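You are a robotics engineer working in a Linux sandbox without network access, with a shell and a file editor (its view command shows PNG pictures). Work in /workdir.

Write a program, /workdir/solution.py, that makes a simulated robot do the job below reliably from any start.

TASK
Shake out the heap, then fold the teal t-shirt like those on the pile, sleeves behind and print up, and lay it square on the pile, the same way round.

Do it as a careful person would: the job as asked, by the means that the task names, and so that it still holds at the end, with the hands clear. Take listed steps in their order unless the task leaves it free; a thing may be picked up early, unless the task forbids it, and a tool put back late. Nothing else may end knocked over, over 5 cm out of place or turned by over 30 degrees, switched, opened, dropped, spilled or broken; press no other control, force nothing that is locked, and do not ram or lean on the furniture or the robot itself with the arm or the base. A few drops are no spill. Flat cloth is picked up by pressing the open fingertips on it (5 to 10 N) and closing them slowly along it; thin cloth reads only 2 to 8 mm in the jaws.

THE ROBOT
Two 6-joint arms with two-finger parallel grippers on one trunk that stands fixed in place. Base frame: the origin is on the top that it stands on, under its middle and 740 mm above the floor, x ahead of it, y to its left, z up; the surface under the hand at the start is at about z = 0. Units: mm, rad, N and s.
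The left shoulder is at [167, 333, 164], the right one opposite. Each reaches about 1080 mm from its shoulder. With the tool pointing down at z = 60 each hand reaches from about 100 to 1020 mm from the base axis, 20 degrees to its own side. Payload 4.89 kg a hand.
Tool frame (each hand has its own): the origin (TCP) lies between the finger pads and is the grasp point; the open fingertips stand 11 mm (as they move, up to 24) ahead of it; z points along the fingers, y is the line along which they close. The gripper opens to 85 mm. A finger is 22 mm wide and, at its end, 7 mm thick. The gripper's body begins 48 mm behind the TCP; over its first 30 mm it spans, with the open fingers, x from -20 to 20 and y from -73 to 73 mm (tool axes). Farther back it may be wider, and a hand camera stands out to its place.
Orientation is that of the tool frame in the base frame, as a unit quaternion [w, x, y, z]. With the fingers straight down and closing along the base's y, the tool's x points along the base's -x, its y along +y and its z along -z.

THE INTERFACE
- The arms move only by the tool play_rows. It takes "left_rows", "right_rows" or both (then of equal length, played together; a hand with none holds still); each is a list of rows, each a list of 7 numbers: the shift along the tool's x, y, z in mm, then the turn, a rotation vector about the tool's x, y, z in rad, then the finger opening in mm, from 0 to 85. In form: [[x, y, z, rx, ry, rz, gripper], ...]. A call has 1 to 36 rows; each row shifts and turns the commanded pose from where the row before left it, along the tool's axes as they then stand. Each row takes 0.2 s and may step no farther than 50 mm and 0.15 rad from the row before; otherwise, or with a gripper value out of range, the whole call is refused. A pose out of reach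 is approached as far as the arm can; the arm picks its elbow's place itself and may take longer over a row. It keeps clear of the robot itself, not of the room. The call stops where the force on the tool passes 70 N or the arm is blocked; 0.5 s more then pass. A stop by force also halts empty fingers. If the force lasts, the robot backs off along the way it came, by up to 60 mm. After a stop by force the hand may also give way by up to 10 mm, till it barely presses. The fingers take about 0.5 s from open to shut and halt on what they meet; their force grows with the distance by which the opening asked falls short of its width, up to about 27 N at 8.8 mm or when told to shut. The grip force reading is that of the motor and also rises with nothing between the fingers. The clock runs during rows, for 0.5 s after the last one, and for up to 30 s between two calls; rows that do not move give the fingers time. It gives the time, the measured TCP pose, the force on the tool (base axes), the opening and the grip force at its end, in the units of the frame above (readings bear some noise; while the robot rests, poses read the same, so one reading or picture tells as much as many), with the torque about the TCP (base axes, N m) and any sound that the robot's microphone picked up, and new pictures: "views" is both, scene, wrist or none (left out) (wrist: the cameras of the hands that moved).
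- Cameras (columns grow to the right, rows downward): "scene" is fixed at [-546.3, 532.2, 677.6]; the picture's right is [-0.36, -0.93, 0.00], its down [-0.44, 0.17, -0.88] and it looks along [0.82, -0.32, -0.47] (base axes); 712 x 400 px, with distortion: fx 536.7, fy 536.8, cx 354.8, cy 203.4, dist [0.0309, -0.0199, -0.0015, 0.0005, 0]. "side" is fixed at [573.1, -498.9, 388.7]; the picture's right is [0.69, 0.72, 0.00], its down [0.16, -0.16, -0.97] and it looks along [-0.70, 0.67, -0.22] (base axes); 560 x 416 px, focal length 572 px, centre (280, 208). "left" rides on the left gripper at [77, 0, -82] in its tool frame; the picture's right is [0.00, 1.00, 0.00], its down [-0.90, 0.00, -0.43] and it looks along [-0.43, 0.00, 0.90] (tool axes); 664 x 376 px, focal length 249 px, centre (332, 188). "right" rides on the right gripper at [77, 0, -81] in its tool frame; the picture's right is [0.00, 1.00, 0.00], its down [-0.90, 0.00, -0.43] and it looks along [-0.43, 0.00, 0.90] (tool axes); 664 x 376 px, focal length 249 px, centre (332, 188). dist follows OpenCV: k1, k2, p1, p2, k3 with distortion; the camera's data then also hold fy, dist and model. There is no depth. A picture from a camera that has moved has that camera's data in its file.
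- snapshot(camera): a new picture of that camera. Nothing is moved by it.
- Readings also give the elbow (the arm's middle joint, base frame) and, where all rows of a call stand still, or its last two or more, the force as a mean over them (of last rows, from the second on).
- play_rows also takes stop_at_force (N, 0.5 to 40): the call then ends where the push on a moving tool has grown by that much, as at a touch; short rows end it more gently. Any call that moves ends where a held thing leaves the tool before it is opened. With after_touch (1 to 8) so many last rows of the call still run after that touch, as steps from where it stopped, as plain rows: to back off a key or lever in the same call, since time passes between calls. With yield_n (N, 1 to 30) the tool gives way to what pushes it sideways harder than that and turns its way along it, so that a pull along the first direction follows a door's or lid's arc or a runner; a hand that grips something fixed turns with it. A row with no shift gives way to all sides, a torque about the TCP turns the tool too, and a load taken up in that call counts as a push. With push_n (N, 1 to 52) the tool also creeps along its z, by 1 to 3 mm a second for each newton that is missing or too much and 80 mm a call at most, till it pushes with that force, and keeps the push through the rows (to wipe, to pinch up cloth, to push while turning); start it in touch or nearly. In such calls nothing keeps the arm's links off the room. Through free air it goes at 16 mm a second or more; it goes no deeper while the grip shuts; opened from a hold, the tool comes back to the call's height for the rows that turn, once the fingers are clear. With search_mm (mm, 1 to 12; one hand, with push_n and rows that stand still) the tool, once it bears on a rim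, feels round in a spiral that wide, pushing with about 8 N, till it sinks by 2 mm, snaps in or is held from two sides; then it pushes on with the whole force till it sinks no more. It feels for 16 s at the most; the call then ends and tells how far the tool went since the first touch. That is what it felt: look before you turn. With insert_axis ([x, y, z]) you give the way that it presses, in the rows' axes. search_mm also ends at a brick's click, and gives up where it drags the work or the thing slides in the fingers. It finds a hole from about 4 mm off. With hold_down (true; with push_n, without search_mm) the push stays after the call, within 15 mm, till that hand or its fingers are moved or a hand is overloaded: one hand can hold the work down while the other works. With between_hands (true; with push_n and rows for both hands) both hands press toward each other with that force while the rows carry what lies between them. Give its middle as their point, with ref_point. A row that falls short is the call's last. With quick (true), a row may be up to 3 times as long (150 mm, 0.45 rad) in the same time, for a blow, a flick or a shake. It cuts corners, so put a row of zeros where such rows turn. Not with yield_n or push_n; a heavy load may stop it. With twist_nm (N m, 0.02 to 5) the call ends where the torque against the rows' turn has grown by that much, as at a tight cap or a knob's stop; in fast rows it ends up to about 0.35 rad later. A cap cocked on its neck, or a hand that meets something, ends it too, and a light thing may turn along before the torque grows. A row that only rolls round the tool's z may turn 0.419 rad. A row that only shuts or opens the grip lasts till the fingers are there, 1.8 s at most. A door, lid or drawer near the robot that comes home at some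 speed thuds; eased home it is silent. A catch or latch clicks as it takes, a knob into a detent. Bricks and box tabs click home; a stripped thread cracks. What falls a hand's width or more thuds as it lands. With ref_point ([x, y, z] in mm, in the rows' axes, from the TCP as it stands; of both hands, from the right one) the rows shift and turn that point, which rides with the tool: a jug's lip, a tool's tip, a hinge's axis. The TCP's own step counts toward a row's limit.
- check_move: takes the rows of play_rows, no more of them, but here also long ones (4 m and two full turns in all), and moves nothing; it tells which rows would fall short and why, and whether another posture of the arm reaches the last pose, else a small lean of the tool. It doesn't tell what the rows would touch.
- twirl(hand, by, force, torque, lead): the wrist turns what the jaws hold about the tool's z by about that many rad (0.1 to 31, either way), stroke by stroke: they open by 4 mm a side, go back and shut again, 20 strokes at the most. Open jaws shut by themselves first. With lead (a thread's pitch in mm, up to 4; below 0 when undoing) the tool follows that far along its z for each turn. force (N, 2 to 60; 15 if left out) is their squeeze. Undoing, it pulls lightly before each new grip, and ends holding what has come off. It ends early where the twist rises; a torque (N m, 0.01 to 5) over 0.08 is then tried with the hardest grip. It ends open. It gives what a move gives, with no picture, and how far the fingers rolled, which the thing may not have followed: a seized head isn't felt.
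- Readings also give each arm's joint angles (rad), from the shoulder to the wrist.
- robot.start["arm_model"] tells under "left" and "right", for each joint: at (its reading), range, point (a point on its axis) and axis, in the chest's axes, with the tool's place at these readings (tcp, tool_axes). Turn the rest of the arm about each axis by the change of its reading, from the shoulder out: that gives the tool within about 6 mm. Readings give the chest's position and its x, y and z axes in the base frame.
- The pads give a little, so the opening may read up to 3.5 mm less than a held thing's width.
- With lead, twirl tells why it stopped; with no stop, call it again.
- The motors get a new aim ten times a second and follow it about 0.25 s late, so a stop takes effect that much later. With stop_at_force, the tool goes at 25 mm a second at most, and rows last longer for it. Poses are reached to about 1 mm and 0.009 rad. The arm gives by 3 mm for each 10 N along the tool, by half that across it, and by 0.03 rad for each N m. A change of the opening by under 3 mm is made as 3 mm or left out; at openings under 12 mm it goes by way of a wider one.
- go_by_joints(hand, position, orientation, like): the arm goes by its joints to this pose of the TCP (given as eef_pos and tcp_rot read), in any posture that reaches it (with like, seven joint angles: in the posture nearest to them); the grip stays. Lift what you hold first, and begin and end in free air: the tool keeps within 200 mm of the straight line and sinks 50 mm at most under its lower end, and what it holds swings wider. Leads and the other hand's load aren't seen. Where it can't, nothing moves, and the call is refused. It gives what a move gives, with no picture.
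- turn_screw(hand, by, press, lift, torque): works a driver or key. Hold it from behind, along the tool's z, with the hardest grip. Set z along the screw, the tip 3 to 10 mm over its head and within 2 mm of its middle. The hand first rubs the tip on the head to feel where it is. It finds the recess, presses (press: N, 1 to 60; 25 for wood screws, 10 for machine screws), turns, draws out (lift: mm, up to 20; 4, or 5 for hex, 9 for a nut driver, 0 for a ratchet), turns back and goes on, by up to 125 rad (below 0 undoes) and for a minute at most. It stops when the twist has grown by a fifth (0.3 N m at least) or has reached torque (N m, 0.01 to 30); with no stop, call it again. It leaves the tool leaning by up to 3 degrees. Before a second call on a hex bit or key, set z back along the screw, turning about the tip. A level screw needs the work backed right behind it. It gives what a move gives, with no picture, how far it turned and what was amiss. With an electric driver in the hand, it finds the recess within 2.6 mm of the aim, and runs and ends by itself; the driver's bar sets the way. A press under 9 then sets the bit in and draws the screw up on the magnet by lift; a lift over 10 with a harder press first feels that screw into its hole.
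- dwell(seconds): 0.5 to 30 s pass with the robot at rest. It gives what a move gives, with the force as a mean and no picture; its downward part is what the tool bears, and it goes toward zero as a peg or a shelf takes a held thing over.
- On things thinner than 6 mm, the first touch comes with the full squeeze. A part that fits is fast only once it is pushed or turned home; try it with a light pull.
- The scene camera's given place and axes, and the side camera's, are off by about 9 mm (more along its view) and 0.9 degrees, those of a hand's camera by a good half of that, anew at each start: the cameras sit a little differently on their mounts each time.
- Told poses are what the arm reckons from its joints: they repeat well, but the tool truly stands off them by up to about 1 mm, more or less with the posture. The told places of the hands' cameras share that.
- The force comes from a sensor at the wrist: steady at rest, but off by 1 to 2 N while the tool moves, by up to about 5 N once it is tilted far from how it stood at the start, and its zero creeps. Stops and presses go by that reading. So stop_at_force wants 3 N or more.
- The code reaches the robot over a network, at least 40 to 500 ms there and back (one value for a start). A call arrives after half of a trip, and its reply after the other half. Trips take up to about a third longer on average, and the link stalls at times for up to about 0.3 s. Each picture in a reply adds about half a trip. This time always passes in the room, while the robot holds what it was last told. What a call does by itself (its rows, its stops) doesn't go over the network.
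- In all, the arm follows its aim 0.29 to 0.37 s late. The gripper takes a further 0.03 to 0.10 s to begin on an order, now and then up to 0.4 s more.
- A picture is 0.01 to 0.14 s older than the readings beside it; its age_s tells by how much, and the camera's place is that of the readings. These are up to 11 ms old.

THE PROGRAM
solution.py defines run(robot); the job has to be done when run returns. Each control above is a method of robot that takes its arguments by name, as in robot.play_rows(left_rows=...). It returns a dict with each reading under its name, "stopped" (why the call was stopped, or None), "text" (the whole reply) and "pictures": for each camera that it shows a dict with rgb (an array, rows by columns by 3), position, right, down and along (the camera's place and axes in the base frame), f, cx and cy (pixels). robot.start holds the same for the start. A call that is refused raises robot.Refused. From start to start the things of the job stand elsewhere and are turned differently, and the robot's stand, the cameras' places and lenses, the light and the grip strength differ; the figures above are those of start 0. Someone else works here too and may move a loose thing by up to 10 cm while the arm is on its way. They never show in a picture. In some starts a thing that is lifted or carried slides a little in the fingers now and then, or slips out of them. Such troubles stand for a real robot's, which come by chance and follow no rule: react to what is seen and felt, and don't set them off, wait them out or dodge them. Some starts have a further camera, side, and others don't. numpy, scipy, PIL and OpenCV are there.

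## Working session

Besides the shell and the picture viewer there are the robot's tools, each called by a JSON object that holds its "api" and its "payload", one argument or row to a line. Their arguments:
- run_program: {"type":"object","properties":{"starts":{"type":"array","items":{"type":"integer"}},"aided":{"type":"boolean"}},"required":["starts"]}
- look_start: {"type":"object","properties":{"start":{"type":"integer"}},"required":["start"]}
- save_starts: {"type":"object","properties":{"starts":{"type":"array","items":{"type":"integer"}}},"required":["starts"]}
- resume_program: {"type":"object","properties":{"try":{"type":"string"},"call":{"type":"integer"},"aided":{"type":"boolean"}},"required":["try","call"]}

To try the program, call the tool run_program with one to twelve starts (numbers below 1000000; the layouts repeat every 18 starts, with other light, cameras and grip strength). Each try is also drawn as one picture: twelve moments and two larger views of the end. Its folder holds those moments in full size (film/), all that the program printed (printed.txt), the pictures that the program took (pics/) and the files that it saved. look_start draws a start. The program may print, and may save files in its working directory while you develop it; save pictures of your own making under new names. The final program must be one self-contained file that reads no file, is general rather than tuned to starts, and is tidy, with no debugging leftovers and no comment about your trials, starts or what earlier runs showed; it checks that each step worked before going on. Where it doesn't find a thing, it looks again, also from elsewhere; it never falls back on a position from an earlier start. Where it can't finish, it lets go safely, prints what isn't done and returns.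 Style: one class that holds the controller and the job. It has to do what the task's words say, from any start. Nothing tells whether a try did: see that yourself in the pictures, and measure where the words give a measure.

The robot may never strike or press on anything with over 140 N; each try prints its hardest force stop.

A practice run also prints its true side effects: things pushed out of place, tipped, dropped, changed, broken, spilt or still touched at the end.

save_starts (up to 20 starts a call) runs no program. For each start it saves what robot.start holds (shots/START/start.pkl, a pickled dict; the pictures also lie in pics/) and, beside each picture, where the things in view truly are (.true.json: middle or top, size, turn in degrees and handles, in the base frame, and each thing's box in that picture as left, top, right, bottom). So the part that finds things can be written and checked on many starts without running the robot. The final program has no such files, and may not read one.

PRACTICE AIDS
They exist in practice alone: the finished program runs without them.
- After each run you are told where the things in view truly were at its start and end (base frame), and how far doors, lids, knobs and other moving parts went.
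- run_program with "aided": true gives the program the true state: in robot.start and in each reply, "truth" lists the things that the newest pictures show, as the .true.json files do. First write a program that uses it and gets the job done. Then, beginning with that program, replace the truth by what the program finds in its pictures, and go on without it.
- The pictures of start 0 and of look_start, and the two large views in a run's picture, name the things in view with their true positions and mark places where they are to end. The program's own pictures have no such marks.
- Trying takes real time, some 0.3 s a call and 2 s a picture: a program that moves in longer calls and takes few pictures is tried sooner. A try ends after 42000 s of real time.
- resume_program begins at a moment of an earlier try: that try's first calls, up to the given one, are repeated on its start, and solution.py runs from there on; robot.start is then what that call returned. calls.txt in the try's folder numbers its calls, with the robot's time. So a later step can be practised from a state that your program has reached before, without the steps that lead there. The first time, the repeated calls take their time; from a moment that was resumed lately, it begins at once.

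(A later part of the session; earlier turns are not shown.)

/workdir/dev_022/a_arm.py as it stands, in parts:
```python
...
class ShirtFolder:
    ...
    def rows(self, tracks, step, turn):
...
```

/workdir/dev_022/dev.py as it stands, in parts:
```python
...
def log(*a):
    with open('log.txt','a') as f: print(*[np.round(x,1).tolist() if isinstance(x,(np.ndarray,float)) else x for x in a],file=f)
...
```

View /workdir/tmp/m.png

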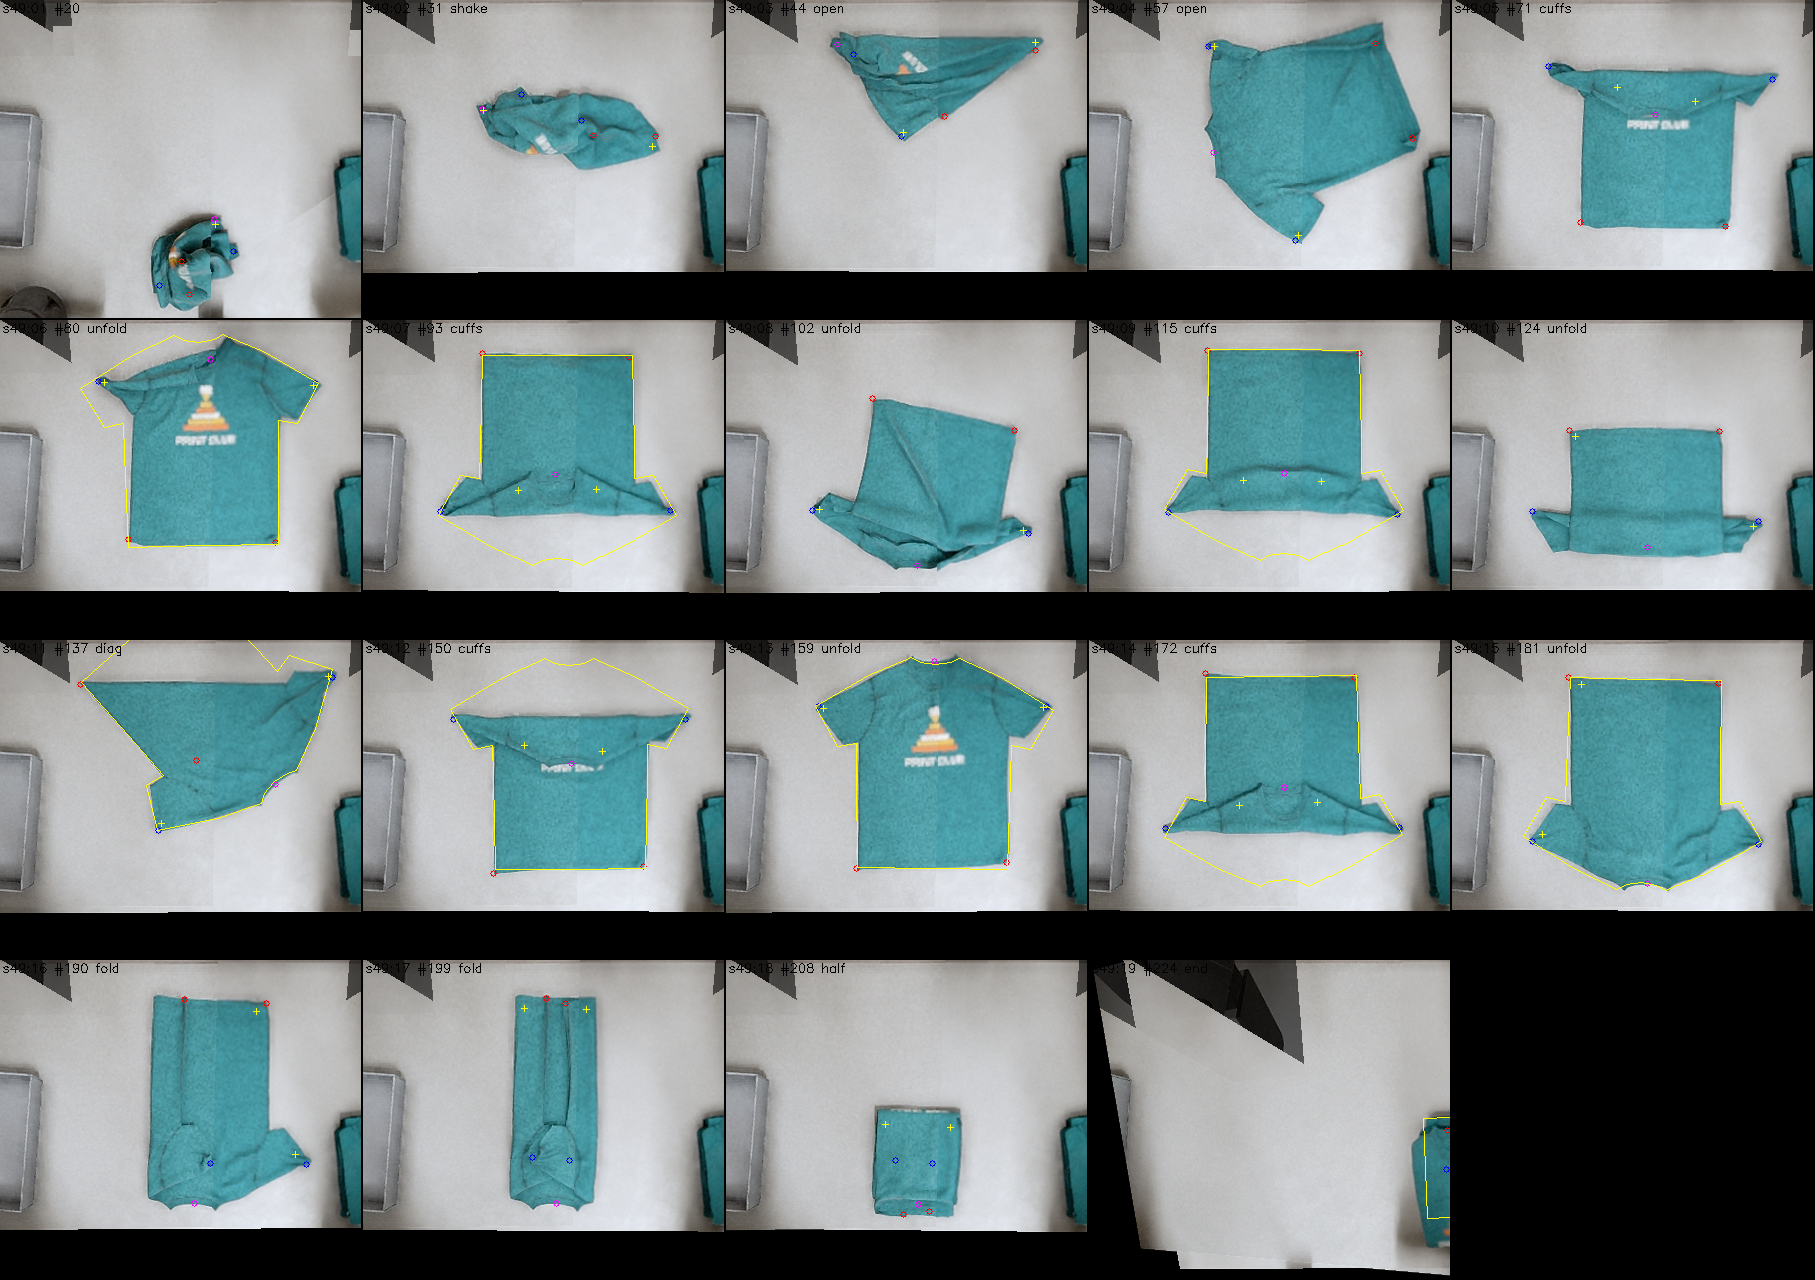

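```bash
cd /workdir; cat > dev/unf.py <<'E'
import sys,glob,re
for r in sys.argv[1:]:
  for d in sorted(glob.glob(f'/workdir/runs/{r}_start*')):
    L=open(d+'/log.txt').read().split('\n')
    for i,l in enumerate(L):
        if l.startswith('>> unfold'):
            prev=[x for x in L[:i] if x.startswith('flap')][-1]; k=[x for x in L[:i] if x.startswith('dump')][-1].split()[1]
            j=i+1; rows=[]; res=''
            while j<len(L) and not L[j].startswith('>>'):
                if L[j].startswith('#'): rows.append(L[j])
                if L[j].startswith('misfit'): res+=L[j][9:]
                if L[j].startswith('TROUBLE'): res+=L[j][7:30]
                if L[j].startswith('LOOK'): res+=' A'+L[j].split()[2][:-5]
                j+=1
            g=[re.findall(r' g(-?[\d.]+)',x) for x in rows]
            P=[re.findall(r'[lr]:\[([^\]]*)\] F\[([^\]]*)\]',x) for x in rows]
            n=next((a for a,x in enumerate(g) if float(x[0])<20),None)
            if n is None: continue
            z=[[p[0].split(',')[2] for p in P[a]] for a in (n-1,n)]; fz=[[p[1].split(',')[2] for p in P[a]] for a in (n-1,n)]
            lean=[p[0].split(',')[4:] for p in P[n]]
            print(d[-2:],k,'g',g[n],g[min(n+1,len(g)-1)],'z',z,'F',fz,'lean',lean,'|',res,'|',prev[6:18],prev[-5:],sep=' ')
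E
python3 dev/unf.py 021 022 | tr -d "'" | sed 's/, /,/g; s/\.0 / /g'
```

```text
12 5 g [2.8,6.0] [2.8,4.0] z [[4.5,4],[4.2,4.2]] F [[1.6,4.3],[5.9,7.7]] lean [[0.3,-0.2],[0.2,0.1]] |  A168 6676 900 0 | [0.23,0.22] False
13 5 g [2.9,1.9] [1.6,1.9] z [[4,4.4],[4.6,4.5]] F [[5.1,4.4],[7.4,6.7]] lean [[0.1,0.1],[0.2,-0.2]] |  A162 12344 5112 0 | [0.15,0.12]  True
13 7 g [2.4,3.5] [2.4,3.5] z [[4,4.2],[4.5,4.4]] F [[4.2,3.0],[5.6,5.6]] lean [[0.2,0.1],[0.2,-0.1]] |  A173 2724 68 0 | [0.25,0.2],False
14 5 g [4.0,2.0] [2.0,2.0] z [[4.4,4.3],[4.1,3.9]] F [[2.7,1.7],[7.5,7.5]] lean [[0.1,0.1],[-0,0.2]] |  A154 20624 9456 12 | [0.11,0.15]  True
14 7 g [3.6,3.6] [3.6,3.3] z [[3.8,4.3],[3.9,3.7]] F [[2.7,1.6],[5.6,7.2]] lean [[-0,0.3],[0.2,0.3]] |  A172 3424 384 0 | [0.34,0.17] False
15 4 g [6.8,2.4] [2.4,2.4] z [[3.7,4.2],[4.4,4.3]] F [[4.6,5.0],[6.0,7.2]] lean [[-0,0.2],[0.3,-0.2]] |  A162 12392 2504 0 | [0.2,0.13], True
15 6 g [2.0,5.6] [2.0,3.6] z [[4.5,3.9],[3.6,4]] F [[2.3,3.5],[7.3,6.2]] lean [[0.1,0.1],[0.1,0.5]] |  A175 1860 76 0 | [0.32,0.24] False
16 7 g [2.4,2.4] [2.4,2.4] z [[4.5,4],[3.9,3.7]] F [[3.0,1.9],[6.1,7.1]] lean [[0,-0.3],[-0,0.3]] |  A169 4888 732 0 | [0.21,0.12] False
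18 7 g [2.0,7.6] [2.0,2.0] z [[4.5,4.9],[4.5,5.4]] F [[4.5,4.9],[7.5,7.0]] lean [[0.1,0.2],[-0.2,0.2]] |  A169 10296 480 20 | [0.14,0.09]  True
18 9 g [6.9,6.4] [0.0,0.0] z [[4.8,5],[4.8,5]] F [[2.3,2.5],[7.5,7.4]] lean [[0.8,0.1],[-0,0.3]] |  stopped in row 4 (righ A129 | [0.24,0.12] False
19 9 g [6.8,6.1] [6.5,6.1] z [[4.1,4.1],[4.2,4.1]] F [[3.0,2.7],[8.1,5.6]] lean [[0.3,-0.2],[-0.1,0.1]] |  A174 3088 0 0 | [0.32,0.23] False
21 9 g [6.5,5.5] [2.0,2.8] z [[3.5,5.1],[3.6,4.6]] F [[3.2,3.2],[5.9,6.4]] lean [[0.2,-0.1],[0.2,-0.2]] |  A156 19684 3156 0 | [0.11,0.17]  True
21 11 g [6.0,6.8] [2.5,3.5] z [[4.1,3.6],[4.2,4.5]] F [[4.3,5.0],[5.8,6.0]] lean [[0.2,-0.3],[0.3,0.0]] |  A161 11936 3548 0 | [0.28,0.15] False
22 5 g [4.9,4.0] [4.9,4.0] z [[4.2,3.9],[3.8,4.2]] F [[2.6,2.7],[9.0,6.0]] lean [[0.3,0.3],[0.1,0.4]] |  A103 47432 26848 1372 | [0.29,0.14]  True
22 8 g [3.6,2.0] [3.2,1.3] z [[4.2,3.6],[4.5,3.4]] F [[1.8,2.9],[7.7,7.2]] lean [[0.1,-0.2],[-0,-0.2]] |  A173 5108 0 0 | [0.17,0.15]  True
22 10 g [2.3,5.2] [2.3,4.9] z [[4.6,3.8],[4.1,4]] F [[1.2,4.4],[6.9,7.8]] lean [[0,0.2],[0.2,-0.0]] |  A175 2168 0 0 | [0.29,0.28] False
43 5 g [2.9,2.9] [2.3,2.9] z [[4.1,4.4],[4.3,3.3]] F [[3.9,1.6],[7.9,6.7]] lean [[0.2,-0.0],[-0.3,0.5]] |  A163 10896 2572 0 | [0.15,0.11]  True
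43 7 g [6.4,6.0] [2.3,3.6] z [[4.3,3.4],[4.5,3.2]] F [[4.7,2.3],[6.1,6.6]] lean [[0,0.0],[-0.1,0.1]] |  A170 4096 152 0 | [0.36,0.15] False
36 6 g [2.5,6.0] [2.5,2.8] z [[4,4.1],[4.2,4.8]] F [[2.4,4.1],[6.2,7.3]] lean [[0.1,-0.1],[0.1,0.2]] |  A165 10392 2636 0 | [0.11,0.13]  True
36 10 g [2.5,1.5] [2.5,1.5] z [[4.4,4.4],[4,4.5]] F [[2.6,2.9],[6.5,7.3]] lean [[0.3,0.2],[-0.1,0.2]] |  A164 10064 4352 0 | [0.13,0.12]  True
37 5 g [3.2,5.6] [3.2,5.3] z [[3.9,3.8],[3.9,4]] F [[4.9,3.1],[7.1,8.3]] lean [[0.4,0.0],[0.2,0.3]] |  A170 5372 652 0 | [0.25,0.17] False
39 6 g [2.4,5.6] [2.4,2.1] z [[4,4.4],[4.2,4.9]] F [[4.1,5.2],[7.6,6.0]] lean [[0.4,-0.3],[0.1,0.5]] |  A159 15264 3296 0 | [0.19,0.18] False
39 9 g [5.9,2.1] [2.4,2.1] z [[4.1,4.2],[4.5,4.4]] F [[3.7,4.2],[7.9,7.3]] lean [[-0.2,0.1],[-0.3,0.2]] |  A137 41236 19652 2088 | [0.1,0.16], True
39 13 g [6.3,7.7] [3.5,3.1] z [[5.4,4.9],[5.4,4.9]] F [[3.1,2.9],[6.1,7.3]] lean [[0.2,-0.0],[0.3,-0.1]] |  A124 55912 30964 2052 | [0.28,0.23] False
40 5 g [7.6,5.9] [0.0,0.0] z [[4.6,4.4],[3.9,4.3]] F [[1.9,3.0],[6.9,6.5]] lean [[0.4,-0.1],[0.2,0.1]] |  stopped in row 4 (righ A132 45016 27576 644 | [0.12,0.13]  True
40 6 g [7.6,6.3] [4.0,0.0] z [[3.3,3.9],[3.4,4.3]] F [[2.6,4.3],[6.8,7.2]] lean [[0.3,0.2],[-0.1,0.1]] |  stopped in row 4 (righ A126 54532 31752 1296 | [0.14,0.15]  True
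40 8 g [2.3,7.6] [2.3,3.3] z [[3.5,4.3],[3.2,4]] F [[1.9,3.0],[6.9,7.2]] lean [[0.2,-0.2],[0.4,0.1]] |  A171 5576 816 0 | [0.1,0.11], True
40 10 g [6.3,7.6] [5.9,6.9] z [[3.5,3.5],[3.7,4.1]] F [[2.2,5.1],[7.4,7.2]] lean [[0.2,-0.0],[0.1,0.2]] |  A169 4076 1996 0 | [0.24,0.18] False
40 12 g [6.9,7.3] [2.0,6.3] z [[3.4,4.2],[3.4,4.1]] F [[3.1,3.1],[7.3,8.0]] lean [[0.3,0.3],[0.4,0.2]] |  A174 2760 344 0 | [0.12,0.12]  True
42 7 g [5.1,2.4] [2.4,2.4] z [[3.9,4.1],[3.7,3.9]] F [[1.5,2.3],[7.3,8.2]] lean [[0.1,-0.4],[0.1,0.2]] |  A137 40456 19104 2160 | [0.1,0.15], True
42 10 g [5.1,5.9] [3.2,3.2] z [[3.4,4.1],[3.9,4.3]] F [[4.0,3.3],[7.2,8.0]] lean [[-0.1,-0.1],[-0.1,-0.1]] |  A166 9480 3776 0 | [0.08,0.13]  True
42 12 g [2.7,1.6] [2.7,1.6] z [[3.5,4],[3.8,4.3]] F [[4.0,4.2],[6.9,5.5]] lean [[0.7,-0.2],[0.3,0.2]] |  A119 62332 23848 4800 | [0.17,0.18] False
42 15 g [4.9,5.1] [1.9,2.4] z [[4.3,4.1],[3.7,3.9]] F [[1.3,2.0],[8.2,8.0]] lean [[0.3,-0.2],[0,0.2]] |  the shirt could not be | [0.1,0.12], True
44 10 g [2.7,6.1] [2.7,5.7] z [[4.5,3.9],[4.5,3.6]] F [[3.3,1.6],[6.8,6.6]] lean [[0.3,0.0],[0.2,-0.3]] |  A173 4000 0 0 | [0.18,0.19] False
45 5 g [2.0,0.0] [40.0,40.0] z [[3.4,4.1],[3.6,3.6]] F [[1.6,2.5],[7.7,7.6]] lean [[0.1,-0.1],[0,-0.2]] |  the fingers hold no cl A135 39848 25252 0 | [0.08,0.11]  True
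45 6 g [2.4,1.6] [2.4,1.6] z [[3.8,4.2],[3.4,3.8]] F [[2.4,2.4],[7.6,8.1]] lean [[0.1,0.2],[0.6,0.1]] |  A164 14120 2000 68 | [0.07,0.12]  True
45 8 g [2.0,1.6] [2.0,1.6] z [[4.1,4.4],[3.8,4.3]] F [[1.6,2.9],[7.6,5.2]] lean [[0.8,-0.0],[0.1,-0.1]] |  A174 2848 856 0 | [0.18,0.17] False
46 6 g [6.4,6.4] [6.4,2.9] z [[3.8,3.9],[3.8,4.2]] F [[3.2,4.1],[7.7,6.4]] lean [[0,0.2],[0.6,0.1]] |  A171 4444 384 0 | [0.12,0.14]  True
46 8 g [4.0,6.0] [2.0,2.0] z [[3.6,3.9],[4,4.1]] F [[3.7,3.4],[6.1,6.7]] lean [[0,-0.3],[0.1,0.1]] |  A162 12616 6184 0 | [0.28,0.15] False
46 10 g [2.3,2.3] [2.3,2.3] z [[3.5,4.1],[4,3.9]] F [[3.8,3.5],[4.9,6.9]] lean [[0,0.2],[0.1,0.2]] |  A175 2160 172 0 | [0.24,0.14]  True
46 12 g [6.8,2.3] [6.0,2.3] z [[3.7,3.7],[4.4,3.6]] F [[4.4,3.6],[7.0,7.7]] lean [[0.5,-0.1],[0.4,0.2]] |  A174 2012 212 0 | [0.24,0.15] False
49 5 g [1.4,5.8] [1.4,2.9] z [[3.5,4.5],[3.2,4]] F [[3.5,2.4],[8.5,7.1]] lean [[0.2,-0.0],[0.1,0.1]] |  A158 16068 5548 0 | [0.11,0.14]  True
49 7 g [4.3,6.1] [4.3,6.1] z [[4,4.2],[3.2,4.1]] F [[2.1,2.5],[5.9,6.0]] lean [[0,-0.2],[-0.1,0.4]] |  A124 58180 28260 3828 | [0.23,0.27] False
49 9 g [5.0,5.8] [4.7,3.6] z [[3.9,3.8],[3.7,4.1]] F [[2.5,3.7],[6.3,6.9]] lean [[0.3,0.3],[0.1,0.1]] |  A112 75504 44212 7644 | [0.17,0.31] False
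49 12 g [2.5,3.6] [2.5,3.6] z [[3.1,4.2],[3.7,4.3]] F [[3.2,3.3],[7.5,6.7]] lean [[-0,-0.2],[0.1,0.2]] |  A174 2844 116 0 | [0.08,0.12]  True
49 14 g [6.1,4.7] [5.8,4.7] z [[3.3,4.6],[3.4,4.4]] F [[3.1,1.5],[8.2,6.6]] lean [[0.3,-0.3],[0.3,0.2]] |  A172 2880 320 0 | [0.26,0.24] False
52 8 g [4.2,3.0] [4.2,1.9] z [[3.6,4],[4.1,4.1]] F [[4.5,4.1],[7.1,6.9]] lean [[0.3,-0.3],[0.4,0.1]] |  A134 45252 22584 1932 | [0.11,0.13]  True
52 11 g [1.9,0.0] [39.9,39.9] z [[4.3,3.9],[4.1,3.7]] F [[2.4,2.5],[7.4,6.9]] lean [[-0.1,-0.1],[0.1,0.1]] |  the fingers hold no cl A137 38536 24244 0 | [0.08,0.12]  True
52 12 g [2.3,1.9] [2.3,1.9] z [[3.9,4.5],[4.3,4.7]] F [[3.0,3.4],[8.4,6.9]] lean [[-0.2,-0.0],[0.2,0.4]] |  A161 14276 6292 0 | [0.08,0.14]  True
52 14 g [6.1,5.3] [5.7,5.3] z [[4.1,4.2],[4.4,4.2]] F [[3.0,3.0],[6.2,7.7]] lean [[-0.1,0.1],[0.4,0.0]] |  A175 3224 1760 0 | [0.23,0.28] False
52 16 g [3.4,4.6] [1.9,2.7] z [[4,4.1],[4,4.3]] F [[3.9,2.7],[6.8,6.9]] lean [[-0.1,0.2],[0.4,0.2]] |  A172 4340 748 0 | [0.15,0.12]  True
53 6 g [4.8,6.1] [2.4,1.9] z [[3.8,4],[3.8,4.7]] F [[2.9,5.8],[5.7,7.5]] lean [[0.1,-0.1],[0.1,0.1]] |  A170 7528 236 0 | [0.13,0.12]  True
53 8 g [6.1,0.0] [40.0,40.0] z [[3.9,4],[4.3,4.1]] F [[2.9,5.6],[5.7,7.1]] lean [[0,-0.3],[0.4,0.4]] |  the fingers hold no cl A137 38568 24836 0 | [0.16,0.17] False
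53 9 g [4.0,0.8] [3.5,0.8] z [[3.6,4.3],[4,4.1]] F [[3.4,4.3],[5.8,7.1]] lean [[0.1,-0.2],[0.6,-0.1]] |  A154 19652 9664 0 | [0.2,0.12],False
53 12 g [4.5,6.1] [2.4,1.9] z [[3.5,4],[3.8,4.5]] F [[3.8,5.6],[7.4,6.7]] lean [[0.2,0.2],[0.2,-0.3]] |  A132 46472 25336 1708 | [0.15,0.12]  True
53 15 g [1.9,1.3] [1.9,0.8] z [[3.7,4],[3.4,4.5]] F [[2.0,4.2],[8.1,7.4]] lean [[0.2,-0.1],[0.2,-0.2]] |  A169 7280 1020 0 | [0.11,0.12]  True
53 17 g [6.4,4.5] [5.1,1.6] z [[3.9,4.2],[4.6,4.7]] F [[2.1,4.8],[7.8,6.9]] lean [[0.4,-0.4],[0.1,0.4]] |  the shirt could not be | [0.23,0.24] False
61 7 g [4.0,3.1] [2.7,2.7] z [[4.4,4.2],[4.3,4.2]] F [[2.1,4.2],[7.2,7.5]] lean [[0.3,0.2],[0.1,-0.2]] |  A172 4556 616 0 | [0.11,0.13]  True
61 9 g [4.8,4.0] [4.4,4.0] z [[4.3,4.1],[4.2,4.1]] F [[2.5,4.0],[7.4,5.9]] lean [[0.1,-0.1],[-0.2,0.3]] |  A110 | [0.29,0.14] False
61 12 g [3.6,3.6] [3.1,3.1] z [[4.3,4],[4.1,4.5]] F [[2.8,4.2],[7.7,7.2]] lean [[0.2,-0.3],[0.2,-0.0]] |  A170 5044 820 0 | [0.1,0.12], True
61 14 g [2.7,6.7] [0.0,5.2] z [[4.6,4.5],[4.3,4.4]] F [[2.0,4.1],[8.0,7.7]] lean [[0.4,-0.4],[0.3,0.4]] |  stopped in row 9 (left the shirt could not be | [0.24,0.19] False
```

```bash
cd /workdir; XR="(100,790)" YR="(-260,440)" python3 dev/looks.py tmp/m.png 6 2.2 runs/022_start39:6,7,9,10,13,14 runs/022_start40:5,6,7 runs/022_start42:7,8 runs/022_start42:11,12,13 runs/022_start46:8,9 runs/022_start52:8,9 runs/022_start53:8,9,10,12,13 runs/022_start61:8,9,10 runs/022_start45:5,6 runs/021_start22:5,6
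```

```text
(no output)
```

View /workdir/tmp/m.png

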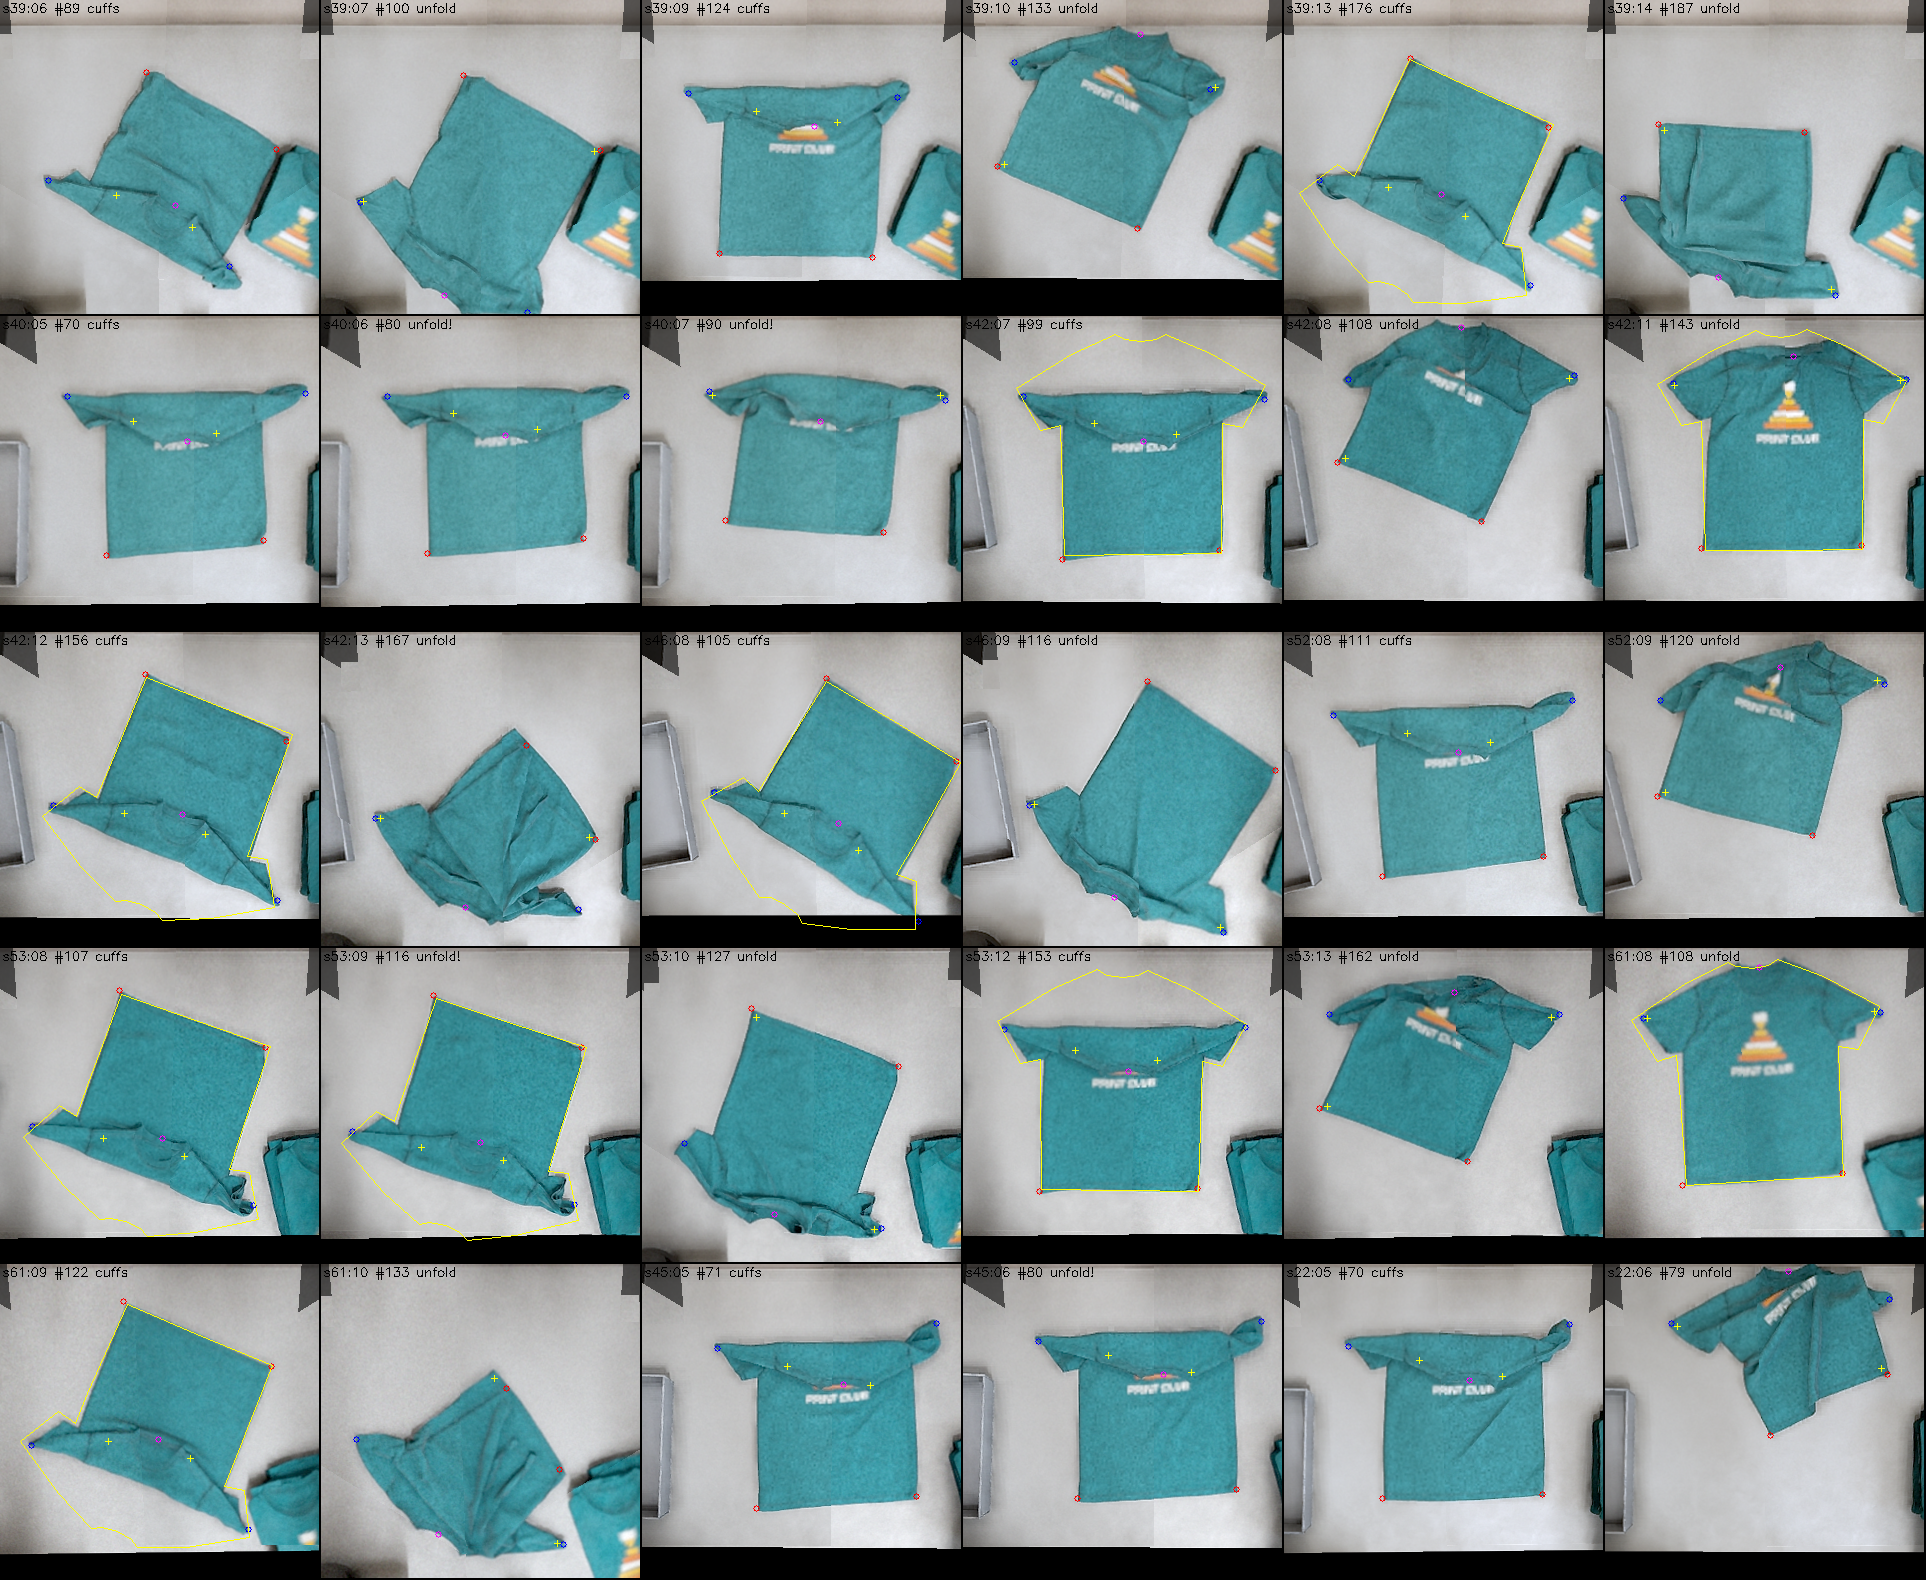

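```bash
cd /workdir; grep -n -B7 -A3 "TROUBLE stopped" runs/022_start52/log.txt | cut -c1-330; echo; grep -nE "^(pile|>>|dump|TROUBLE)" runs/022_start61/log.txt | cut -c1-150 | tr '\n' ';'; echo; grep -nE "^(pile|>>|dump|TROUBLE)" runs/022_start53/log.txt | cut -c1-150 | tr '\n' ';'
```

```text
341-#171 t=294.2 w=4127 stopped in row 5 (left hand): the force  l:[541.1,291.3,506.4,66.5,0.1,-0.2] F[-1.6,-1.5,0.8] M[-0.19,-0.08,0.0] g4.2 r:[355.3,-224.9,505.9,-106.4,-0.1,0.1] F[0.4,2.8,-0.5] M[-0.01,-0.08,0.03] g3.0
342-   T [[502,206,150],[387,-118,157],[349,-243,509],[547,302,514]] [470,18,457] 0.1 526.0
343-#172 t=295.8 w=4156  l:[541.4,291,506.5,66.5,0.4,-0.0] F[-2.1,-1.2,0.1] M[-0.21,-0.15,0.0] g4.2 r:[355.6,-224.7,506.2,-106.4,0,0.0] F[1.1,2.8,-1.0] M[-0.03,0.01,0.04] g3.0
344-   T [[497,204,148],[383,-119,155],[349,-243,509],[547,301,514]] [459,22,452] 0.1 525.0
345-run 390 of 365
346-#174 t=301.1 w=4259 stopped in row 19 (right hand): the forc l:[468.9,303.1,56.7,65.6,-1.2,0.7] F[-1.2,1,0.5] M[-0.2,-0.18,-0.01] g3.4 r:[299.6,-178.9,59.5,-92.5,1.7,-15.9] F[-0.7,0.7,0.9] M[-0.07,-0.07,-0.01] g3.0
347-   T [[740,124,2],[609,-190,2],[298,-197,68],[475,313,64]] [413,43,7] 0.7 73.0
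348:TROUBLE stopped in row 19 (right hand): the force on the tool passed its limit at 111 N (the readings are from after the stop); the commanded pose is now the measured one
349-#175 t=302.4 w=4278  l:[470.4,302.4,69.2,65.5,-1.1,0.7] F[-1,0.2,0.1] M[-0.03,-0.15,-0.02] g39.5 r:[300.9,-178.8,71.5,-92.5,1.9,-15.3] F[-0.9,0.7,0.0] M[-0.1,-0.12,0.0] g39.9
350-   T [[740,124,2],[609,-190,2],[273,-182,27],[475,301,13]] [414,43,6] 0.8 30.0
351-#176 t=303.7 w=4279  l:[471.9,301.2,160.3,65.5,-1,0.6] F[-1.2,1.1,-1.3] M[-0.16,-0.17,-0.01] g39.5 r:[296.9,-155.4,156.8,-92.5,1.8,-15.5] F[-0.9,0.4,-0.4] M[-0.08,-0.11,0.01] g39.9

17:pile [263.4, -248.2] 18.4 225.6 196.9 71.3 wall 784.0 site [178.0, 184.0] -22.0 middle 95.8;22:dump 1 ;26:>> draw_out;44:dump 2 shake;48:>> open_further;71:dump 3 open;78:>> lay_by_diagonal;101:dump 4 diag;107:>> lay_by_cuffs;128:dump 5 cuffs;135:>> lay_by_diagonal;156:dump 6 diag;162:>> lay_by_cuffs;185:dump 7 cuffs;192:>> unfold;206:dump 8 unfold;213:>> lay_by_cuffs;236:dump 9 cuffs;243:>> unfold;259:dump 10 unfold;263:>> open_further;286:dump 11 open;292:>> lay_by_cuffs;315:dump 12 cuffs;322:>> unfold;336:dump 13 unfold;343:>> lay_by_cuffs;372:dump 14 cuffs;379:>> unfold;389:TROUBLE stopped in row 9 (left hand): the held thing left the tool; the commanded pose is now the measured one;394:TROUBLE the shirt could not be spread out;
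17:pile [265.5, -257.8] 10.4 229.6 202.7 61.1 wall 782.0 site [178.0, 180.0] -20.0 middle 88.2;22:dump 1 ;26:>> draw_out;44:dump 2 shake;48:>> open_further;71:dump 3 open;77:>> lay_by_cuffs;98:dump 4 cuffs;105:>> lay_by_diagonal;126:dump 5 diag;132:>> lay_by_cuffs;155:dump 6 cuffs;162:>> unfold;176:dump 7 unfold;183:>> lay_by_cuffs;204:dump 8 cuffs;211:>> unfold;219:TROUBLE the fingers hold no cloth;226:dump 9 unfold!;233:>> unfold;249:dump 10 unfold;256:>> lay_by_diagonal;277:dump 11 diag;283:>> lay_by_cuffs;304:dump 12 cuffs;311:>> unfold;325:dump 13 unfold;332:>> lay_by_diagonal;353:dump 14 diag;359:>> lay_by_cuffs;380:dump 15 cuffs;387:>> unfold;401:dump 16 unfold;408:>> lay_by_cuffs;429:dump 17 cuffs;436:>> unfold;448:TROUBLE the shirt could not be spread out;
```

```bash
cd /workdir; for s in 37 44 45 46 49; do echo == $s; grep -E "^(LEAN|placing|END|block|edges)" runs/022_start$s/log.txt | cut -c1-260; done; python3 dev/ends.py 022
```

```text
== 37
edges [90, 97, 94, 97, 94] [-159, -254, -167, -170, -165]
edges [92, 97, 94, 95, 93] [-91, -97, -97, -99, -97]
edges [101, 99, 95] [-92, -98, -98]
block 232.1 193.3 1.0 [[-8.2, 26.9], [-5.7, -31.1], [91.3, 32.1], [116.0, -37.1]] [8.2, 14.4] 42.0
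LEAN 30
placing rise 27.6 printed 0.99 fill 0.96 growth [17.9, 3.1] shift [-11.9, -4.8] turn 0.1
END a top 97.0 corners [[-134.9, -98.0], [82.4, -105.9], [99.0, 77.6], [-132.3, 86.1]] [88.0, 83.0, 77.0, 81.0] hem [[60.8, 43.7], [76.6, -74.0]] neck [99.8, 3.6] 64.0
== 44
edges [93, 96, 95, 98, 97] [-143, -274, -179, -176, -169]
edges [105, 108, 103, 100, 99] [-77, -90, -93, -92, -87]
edges [105, 110, 109] [-85, -88, -87]
block 237.2 195.2 1.0 [[3.8, 40.2], [4.2, -23.8], [101.2, 75.2], [100.2, -19.8]] [7.3, -10.8] 39.0
LEAN 30
placing rise 21.0 printed 1.09 fill 0.99 growth [26.0, 6.0] shift [-12.3, -3.1] turn -0.2
END a top 107.0 corners [[-135.2, -96.6], [107.4, -101.1], [90.5, 94.9], [-128.2, 89.2]] [80.0, 68.0, 77.0, 89.0] hem [[73.3, 49.8], [72.9, -72.2]] neck [110.3, -19.8] 64.0
== 45
edges [91, 98, 97, 98, 90] [-146, -271, -221, -174, -171]
edges [95, 102, 99, 99, 92] [-98, -99, -98, -100, -99]
edges [99, 104, 105] [-98, -100, -95]
block 236.9 199.4 1.0 [[-13.0, 24.1], [-14.9, -31.4], [104.9, 59.3], [94.6, -38.4]] [15.8, -8.9] 36.0
LEAN 30
placing rise 24.4 printed 0.98 fill 0.98 growth [20.8, 5.9] shift [-13.0, 4.0] turn 0.5
END a top 98.0 corners [[-139.5, -98.6], [77.0, -90.1], [71.4, 112.4], [-145.9, 91.7]] [65.0, 95.0, 73.0, 68.0] hem [[84.9, 60.0], [85.4, -48.9]] neck [75.3, 4.8] 67.0
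== 46
edges [95, 95, 96, 100, 99] [-152, -277, -180, -176, -171]
edges [96, 96, 97, 101, 101] [-97, -100, -97, -97, -92]
edges [98, 99, 101] [-100, -102, -97]
block 237.0 198.0 1.0 [[-10.0, 28.7], [3.7, -47.3], [100.7, 41.3], [104.3, -31.5]] [11.4, -6.3] 38.0
LEAN 30
placing rise 23.3 printed 1.02 fill 0.96 growth [16.3, 7.8] shift [-9.9, -8.9] turn 1.4
END a top 95.0 corners [[100.7, -109.2], [84.2, 96.9], [-129.6, 80.4], [-119.2, -108.9]] [76.0, 73.0, 80.0, 76.0] hem [[92.9, 38.6], [86.8, -79.3]] neck [102.3, -6.3] 65.0
== 49
edges [97, 97, 95, 96, 94] [-140, -275, -177, -174, -172]
edges [100, 99, 97, 96, 94] [-95, -99, -99, -94, -92]
edges [101, 99, 95] [-95, -101, -101]
block 240.1 196.7 1.0 [[-12.2, 27.3], [-4.0, -33.5], [113.3, 49.0], [107.2, -38.1]] [12.5, -6.1] 36.0
LEAN 30
placing rise 22.1 printed 1.08 fill 0.98 growth [16.8, 8.2] shift [-15.0, 3.6] turn -0.1
END a top 99.0 corners [[-140.8, -93.5], [83.8, -83.4], [61.7, 115.6], [-145.3, 93.9]] [72.0, 94.0, 62.0, 69.0] hem [[86.0, 47.6], [83.9, -54.4]] neck [84.5, 9.6] 67.0
```

View /workdir/tmp/m.png

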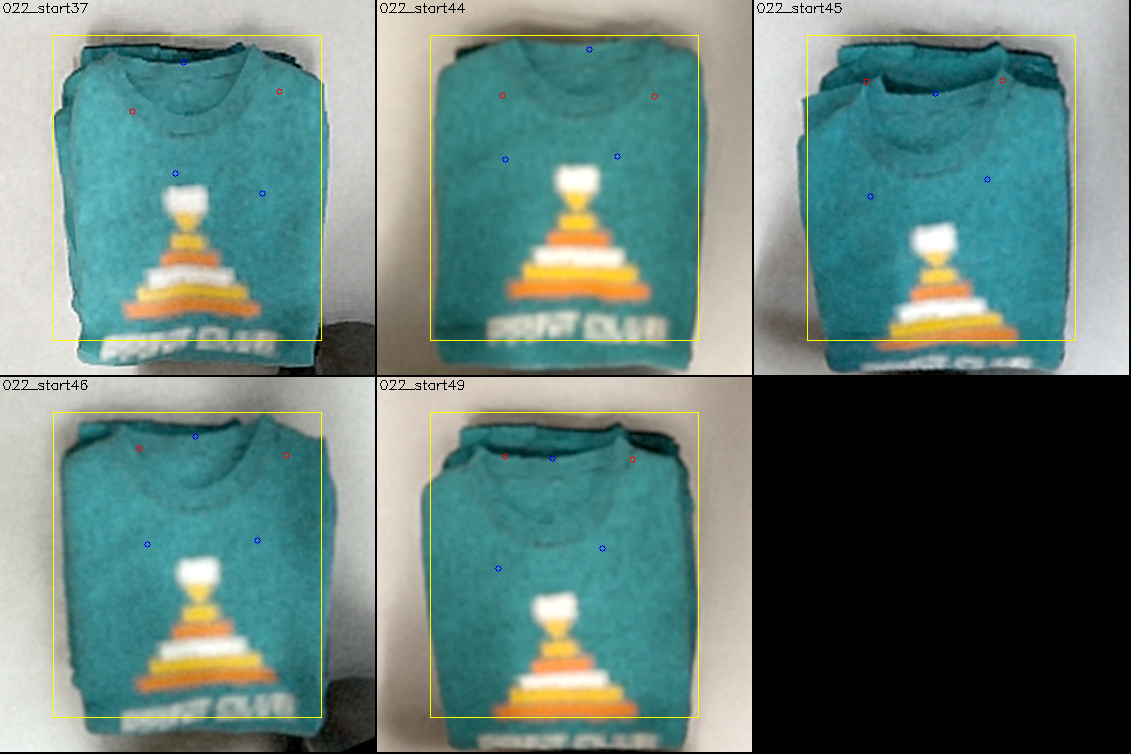

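```bash
cd /workdir; cat dev/ends.py dev/close.py; python3 dev/close.py runs/022_start37 runs/022_start44 runs/022_start45 runs/022_start46 runs/022_start49; tail -22 runs/022_start46/log.txt | cut -c1-300
```

```text
"""usage: ends.py 021:12,13 ... ; plan views (z=78) of the last 'end' dump in the pile's frame + left camera's oblique view"""
import sys,glob,pickle,numpy as np,cv2
sys.path.insert(0,'/workdir/dev'); import looks
ims=[]
for a in sys.argv[1:]:
    r,_,ss=a.partition(':')
    for dd in ([f'/workdir/runs/{r}_start{s}' for s in ss.split(',')] if ss else sorted(glob.glob(f'/workdir/runs/{r}_start*'),key=lambda d:int(d.split('start')[1]))):
        for f in sorted(glob.glob(dd+'/look*.pkl'))[::-1]:
            d=pickle.load(open(f,'rb'))
            if d['label']!='end': continue
            p=d['self']['pile']; c=d['pics'][-1]; res=0.8; g=np.arange(150,-150,-res); U,V=np.meshgrid(g,g,indexing='ij'); ac=np.array([-p.axis[1],p.axis[0]])
            P=np.dstack([p.centre+U[...,None]*p.axis+V[...,None]*ac,74+0*U]); D=P-c['position']; dep=D@c['along']
            im=cv2.remap(c['rgb'],(c['cx']+c['f']*(D@c['right'])/dep-.5).astype('f4'),(c['cy']+c['f']*(D@c['down'])/dep-.5).astype('f4'),cv2.INTER_CUBIC)
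            im=(255*(im/np.percentile(im,97)*0.85).clip(0,1)**0.7).astype(np.uint8); px=lambda u,v:(int((150-v)/res),int((150-u)/res))
            cv2.rectangle(im,px(122,107.5),px(-122,-107.5),(255,255,0),1)
            for t in d.get('truth') or []:
                if t['name']=='teal t-shirt':
                    for i,q in enumerate(t['own_corners']+[t['neck']]): q=np.array(q[:2])-p.centre; cv2.circle(im,px(q@p.axis,q@ac),3,(255,0,0) if i<2 else (0,0,255),1)
            cv2.putText(im,dd.split('/')[-1],(2,12),0,0.45,(0,0,0),1); ims.append(im); break
looks.montage(ims,4 if len(ims)>6 else 3,'/workdir/tmp/m.png')
import cv2,glob,sys,numpy as np
rows=[]
for a in sys.argv[1:]:
    r,_,tags=a.partition(':')
    for t in (tags or 'a'):
        ims=[cv2.imread(f'{r}/{t}_{h}.png') for h in ('left','right')]
        ims=[(255*(i/255.)**0.6).astype(np.uint8) for i in ims]
        rows.append(np.hstack([cv2.resize(ims[0][:330,:480],None,fx=1.7,fy=1.7,interpolation=cv2.INTER_CUBIC),cv2.resize(ims[1][:330,150:510],None,fx=1.7,fy=1.7,interpolation=cv2.INTER_CUBIC)]))
cv2.imwrite('/workdir/tmp/m.png',np.vstack(rows))
   T [[238,155,91],[180,67,100],[231,153,189],[201,80,185]] [235,100,93] 0.1 327.0
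#220 t=349.9 w=4663  l:[307.4,-60.5,301.9,-113.7,-29.6,8.8] F[-0.8,-0.8,-0.7] M[-0.22,0.01,0.02] g8.1 r:[242.9,-193.2,301.2,-108.6,-16.9,14.0] F[-0.1,2.1,-0.7] M[-0.07,-0.13,-0.08] g7.5
   T [[271,-69,94],[224,-175,102],[270,-81,185],[249,-159,186]] [268,-128,94] 0.1 327.0
run 214 of 199
#222 t=352.2 w=4714  l:[440,-328.4,300.6,-120.4,-9.1,-12.4] F[-0.4,-1.9,0.3] M[0,0.05,0.05] g8.1 r:[389,-467.4,302.5,-109.9,-28.9,10.8] F[-0.1,2.5,-0.4] M[0.04,-0.18,-0.03] g7.2
   T [[430,-371,92],[380,-467,104],[415,-365,181],[398,-441,187]] [432,-417,95] 0.1 330.0
#223 t=355.2 w=4799  l:[243.3,-247.1,79.8,-108.8,-32.3,0.9] F[0.8,-2.7,2.2] M[-0.16,-0.09,0.0] g8.1 r:[189.6,-383.3,81.1,-136.3,-36.6,3.3] F[1.3,2.3,3.3] M[0.09,-0.28,0.06] g7.5
   T [[400,-348,68],[346,-454,67],[326,-324,71],[294,-406,80]] [391,-394,65] 0.2 111.0
#224 t=358.4 w=4874  l:[222.6,-238.6,112.7,-105.5,-41.8,4.1] F[-0.3,0.5,0.0] M[-0.14,0,0.02] g27.6 r:[168.2,-374.6,113.7,-140.7,-49.3,-2.6] F[-1.5,0.8,-1.0] M[-0.03,-0.05,0.11] g27.6
   T [[399,-348,68],[347,-454,67],[326,-324,71],[294,-406,79]] [390,-393,65] 0.3 95.0
#225 t=359.6 w=4898  l:[254,-242,147.4,-116.9,-41.4,-0.8] F[-0.5,-0.3,0.2] M[-0.06,-0.04,-0.03] g27.6 r:[203.7,-373.3,144.2,-144.9,-52.5,1.5] F[-1.6,0.8,-1.3] M[-0.02,-0.03,0.1] g27.6
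   T [[399,-348,68],[347,-454,67],[326,-324,71],[294,-406,79]] [390,-393,65] 0.3 95.0
#227 t=362.2 w=4945  l:[413,-16.3,420.8,0.2,-18,-14.1] F[0,0,0.7] M[0,-0.02,0.01] g85.2 r:[412.5,-347.8,420.7,-0.1,-17.8,0.1] F[-1,0.1,-0.1] M[-0.01,-0.14,0.0] g85.2
   T [[399,-348,68],[347,-454,67],[326,-324,71],[294,-406,79]] [390,-393,65] 0.3 95.0
dump 17 end
placing rise 23.3 printed 1.02 fill 0.96 growth [16.3, 7.8] shift [-9.9, -8.9] turn 1.4
RESULT None
#229 t=364.5 w=4979  l:[351.7,-96.2,79.9,-10.4,-0.2,-39.9] F[-0.6,-0.2,2.0] M[0.28,-0.03,0.12] g85.2 r:[348.2,-357,260.1,-0.1,-14,-0.2] F[-0.5,0.4,0.5] M[-0.06,-0.09,0.03] g85.2
   T [[399,-348,68],[347,-454,67],[326,-324,71],[294,-406,79]] [390,-393,65] 0.3 95.0
END a top 95.0 corners [[100.7, -109.2], [84.2, 96.9], [-129.6, 80.4], [-119.2, -108.9]] [76.0, 73.0, 80.0, 76.0] hem [[92.9, 38.6], [86.8, -79.3]] neck [102.3, -6.3] 65.0
#231 t=366.8 w=5012  l:[417.2,439.1,379.9,0,0.5,-0.7] F[0.8,0.9,0.0] M[-0.13,0.11,0.0] g85.2 r:[420.6,-360.4,380.2,-0.1,-0.1,0.2] F[-0.6,0,-0.1] M[-0.03,-0.09,-0.03] g85.2
   T [[399,-348,68],[347,-454,67],[326,-324,71],[294,-406,79]] [390,-393,65] 0.3 95.0
```

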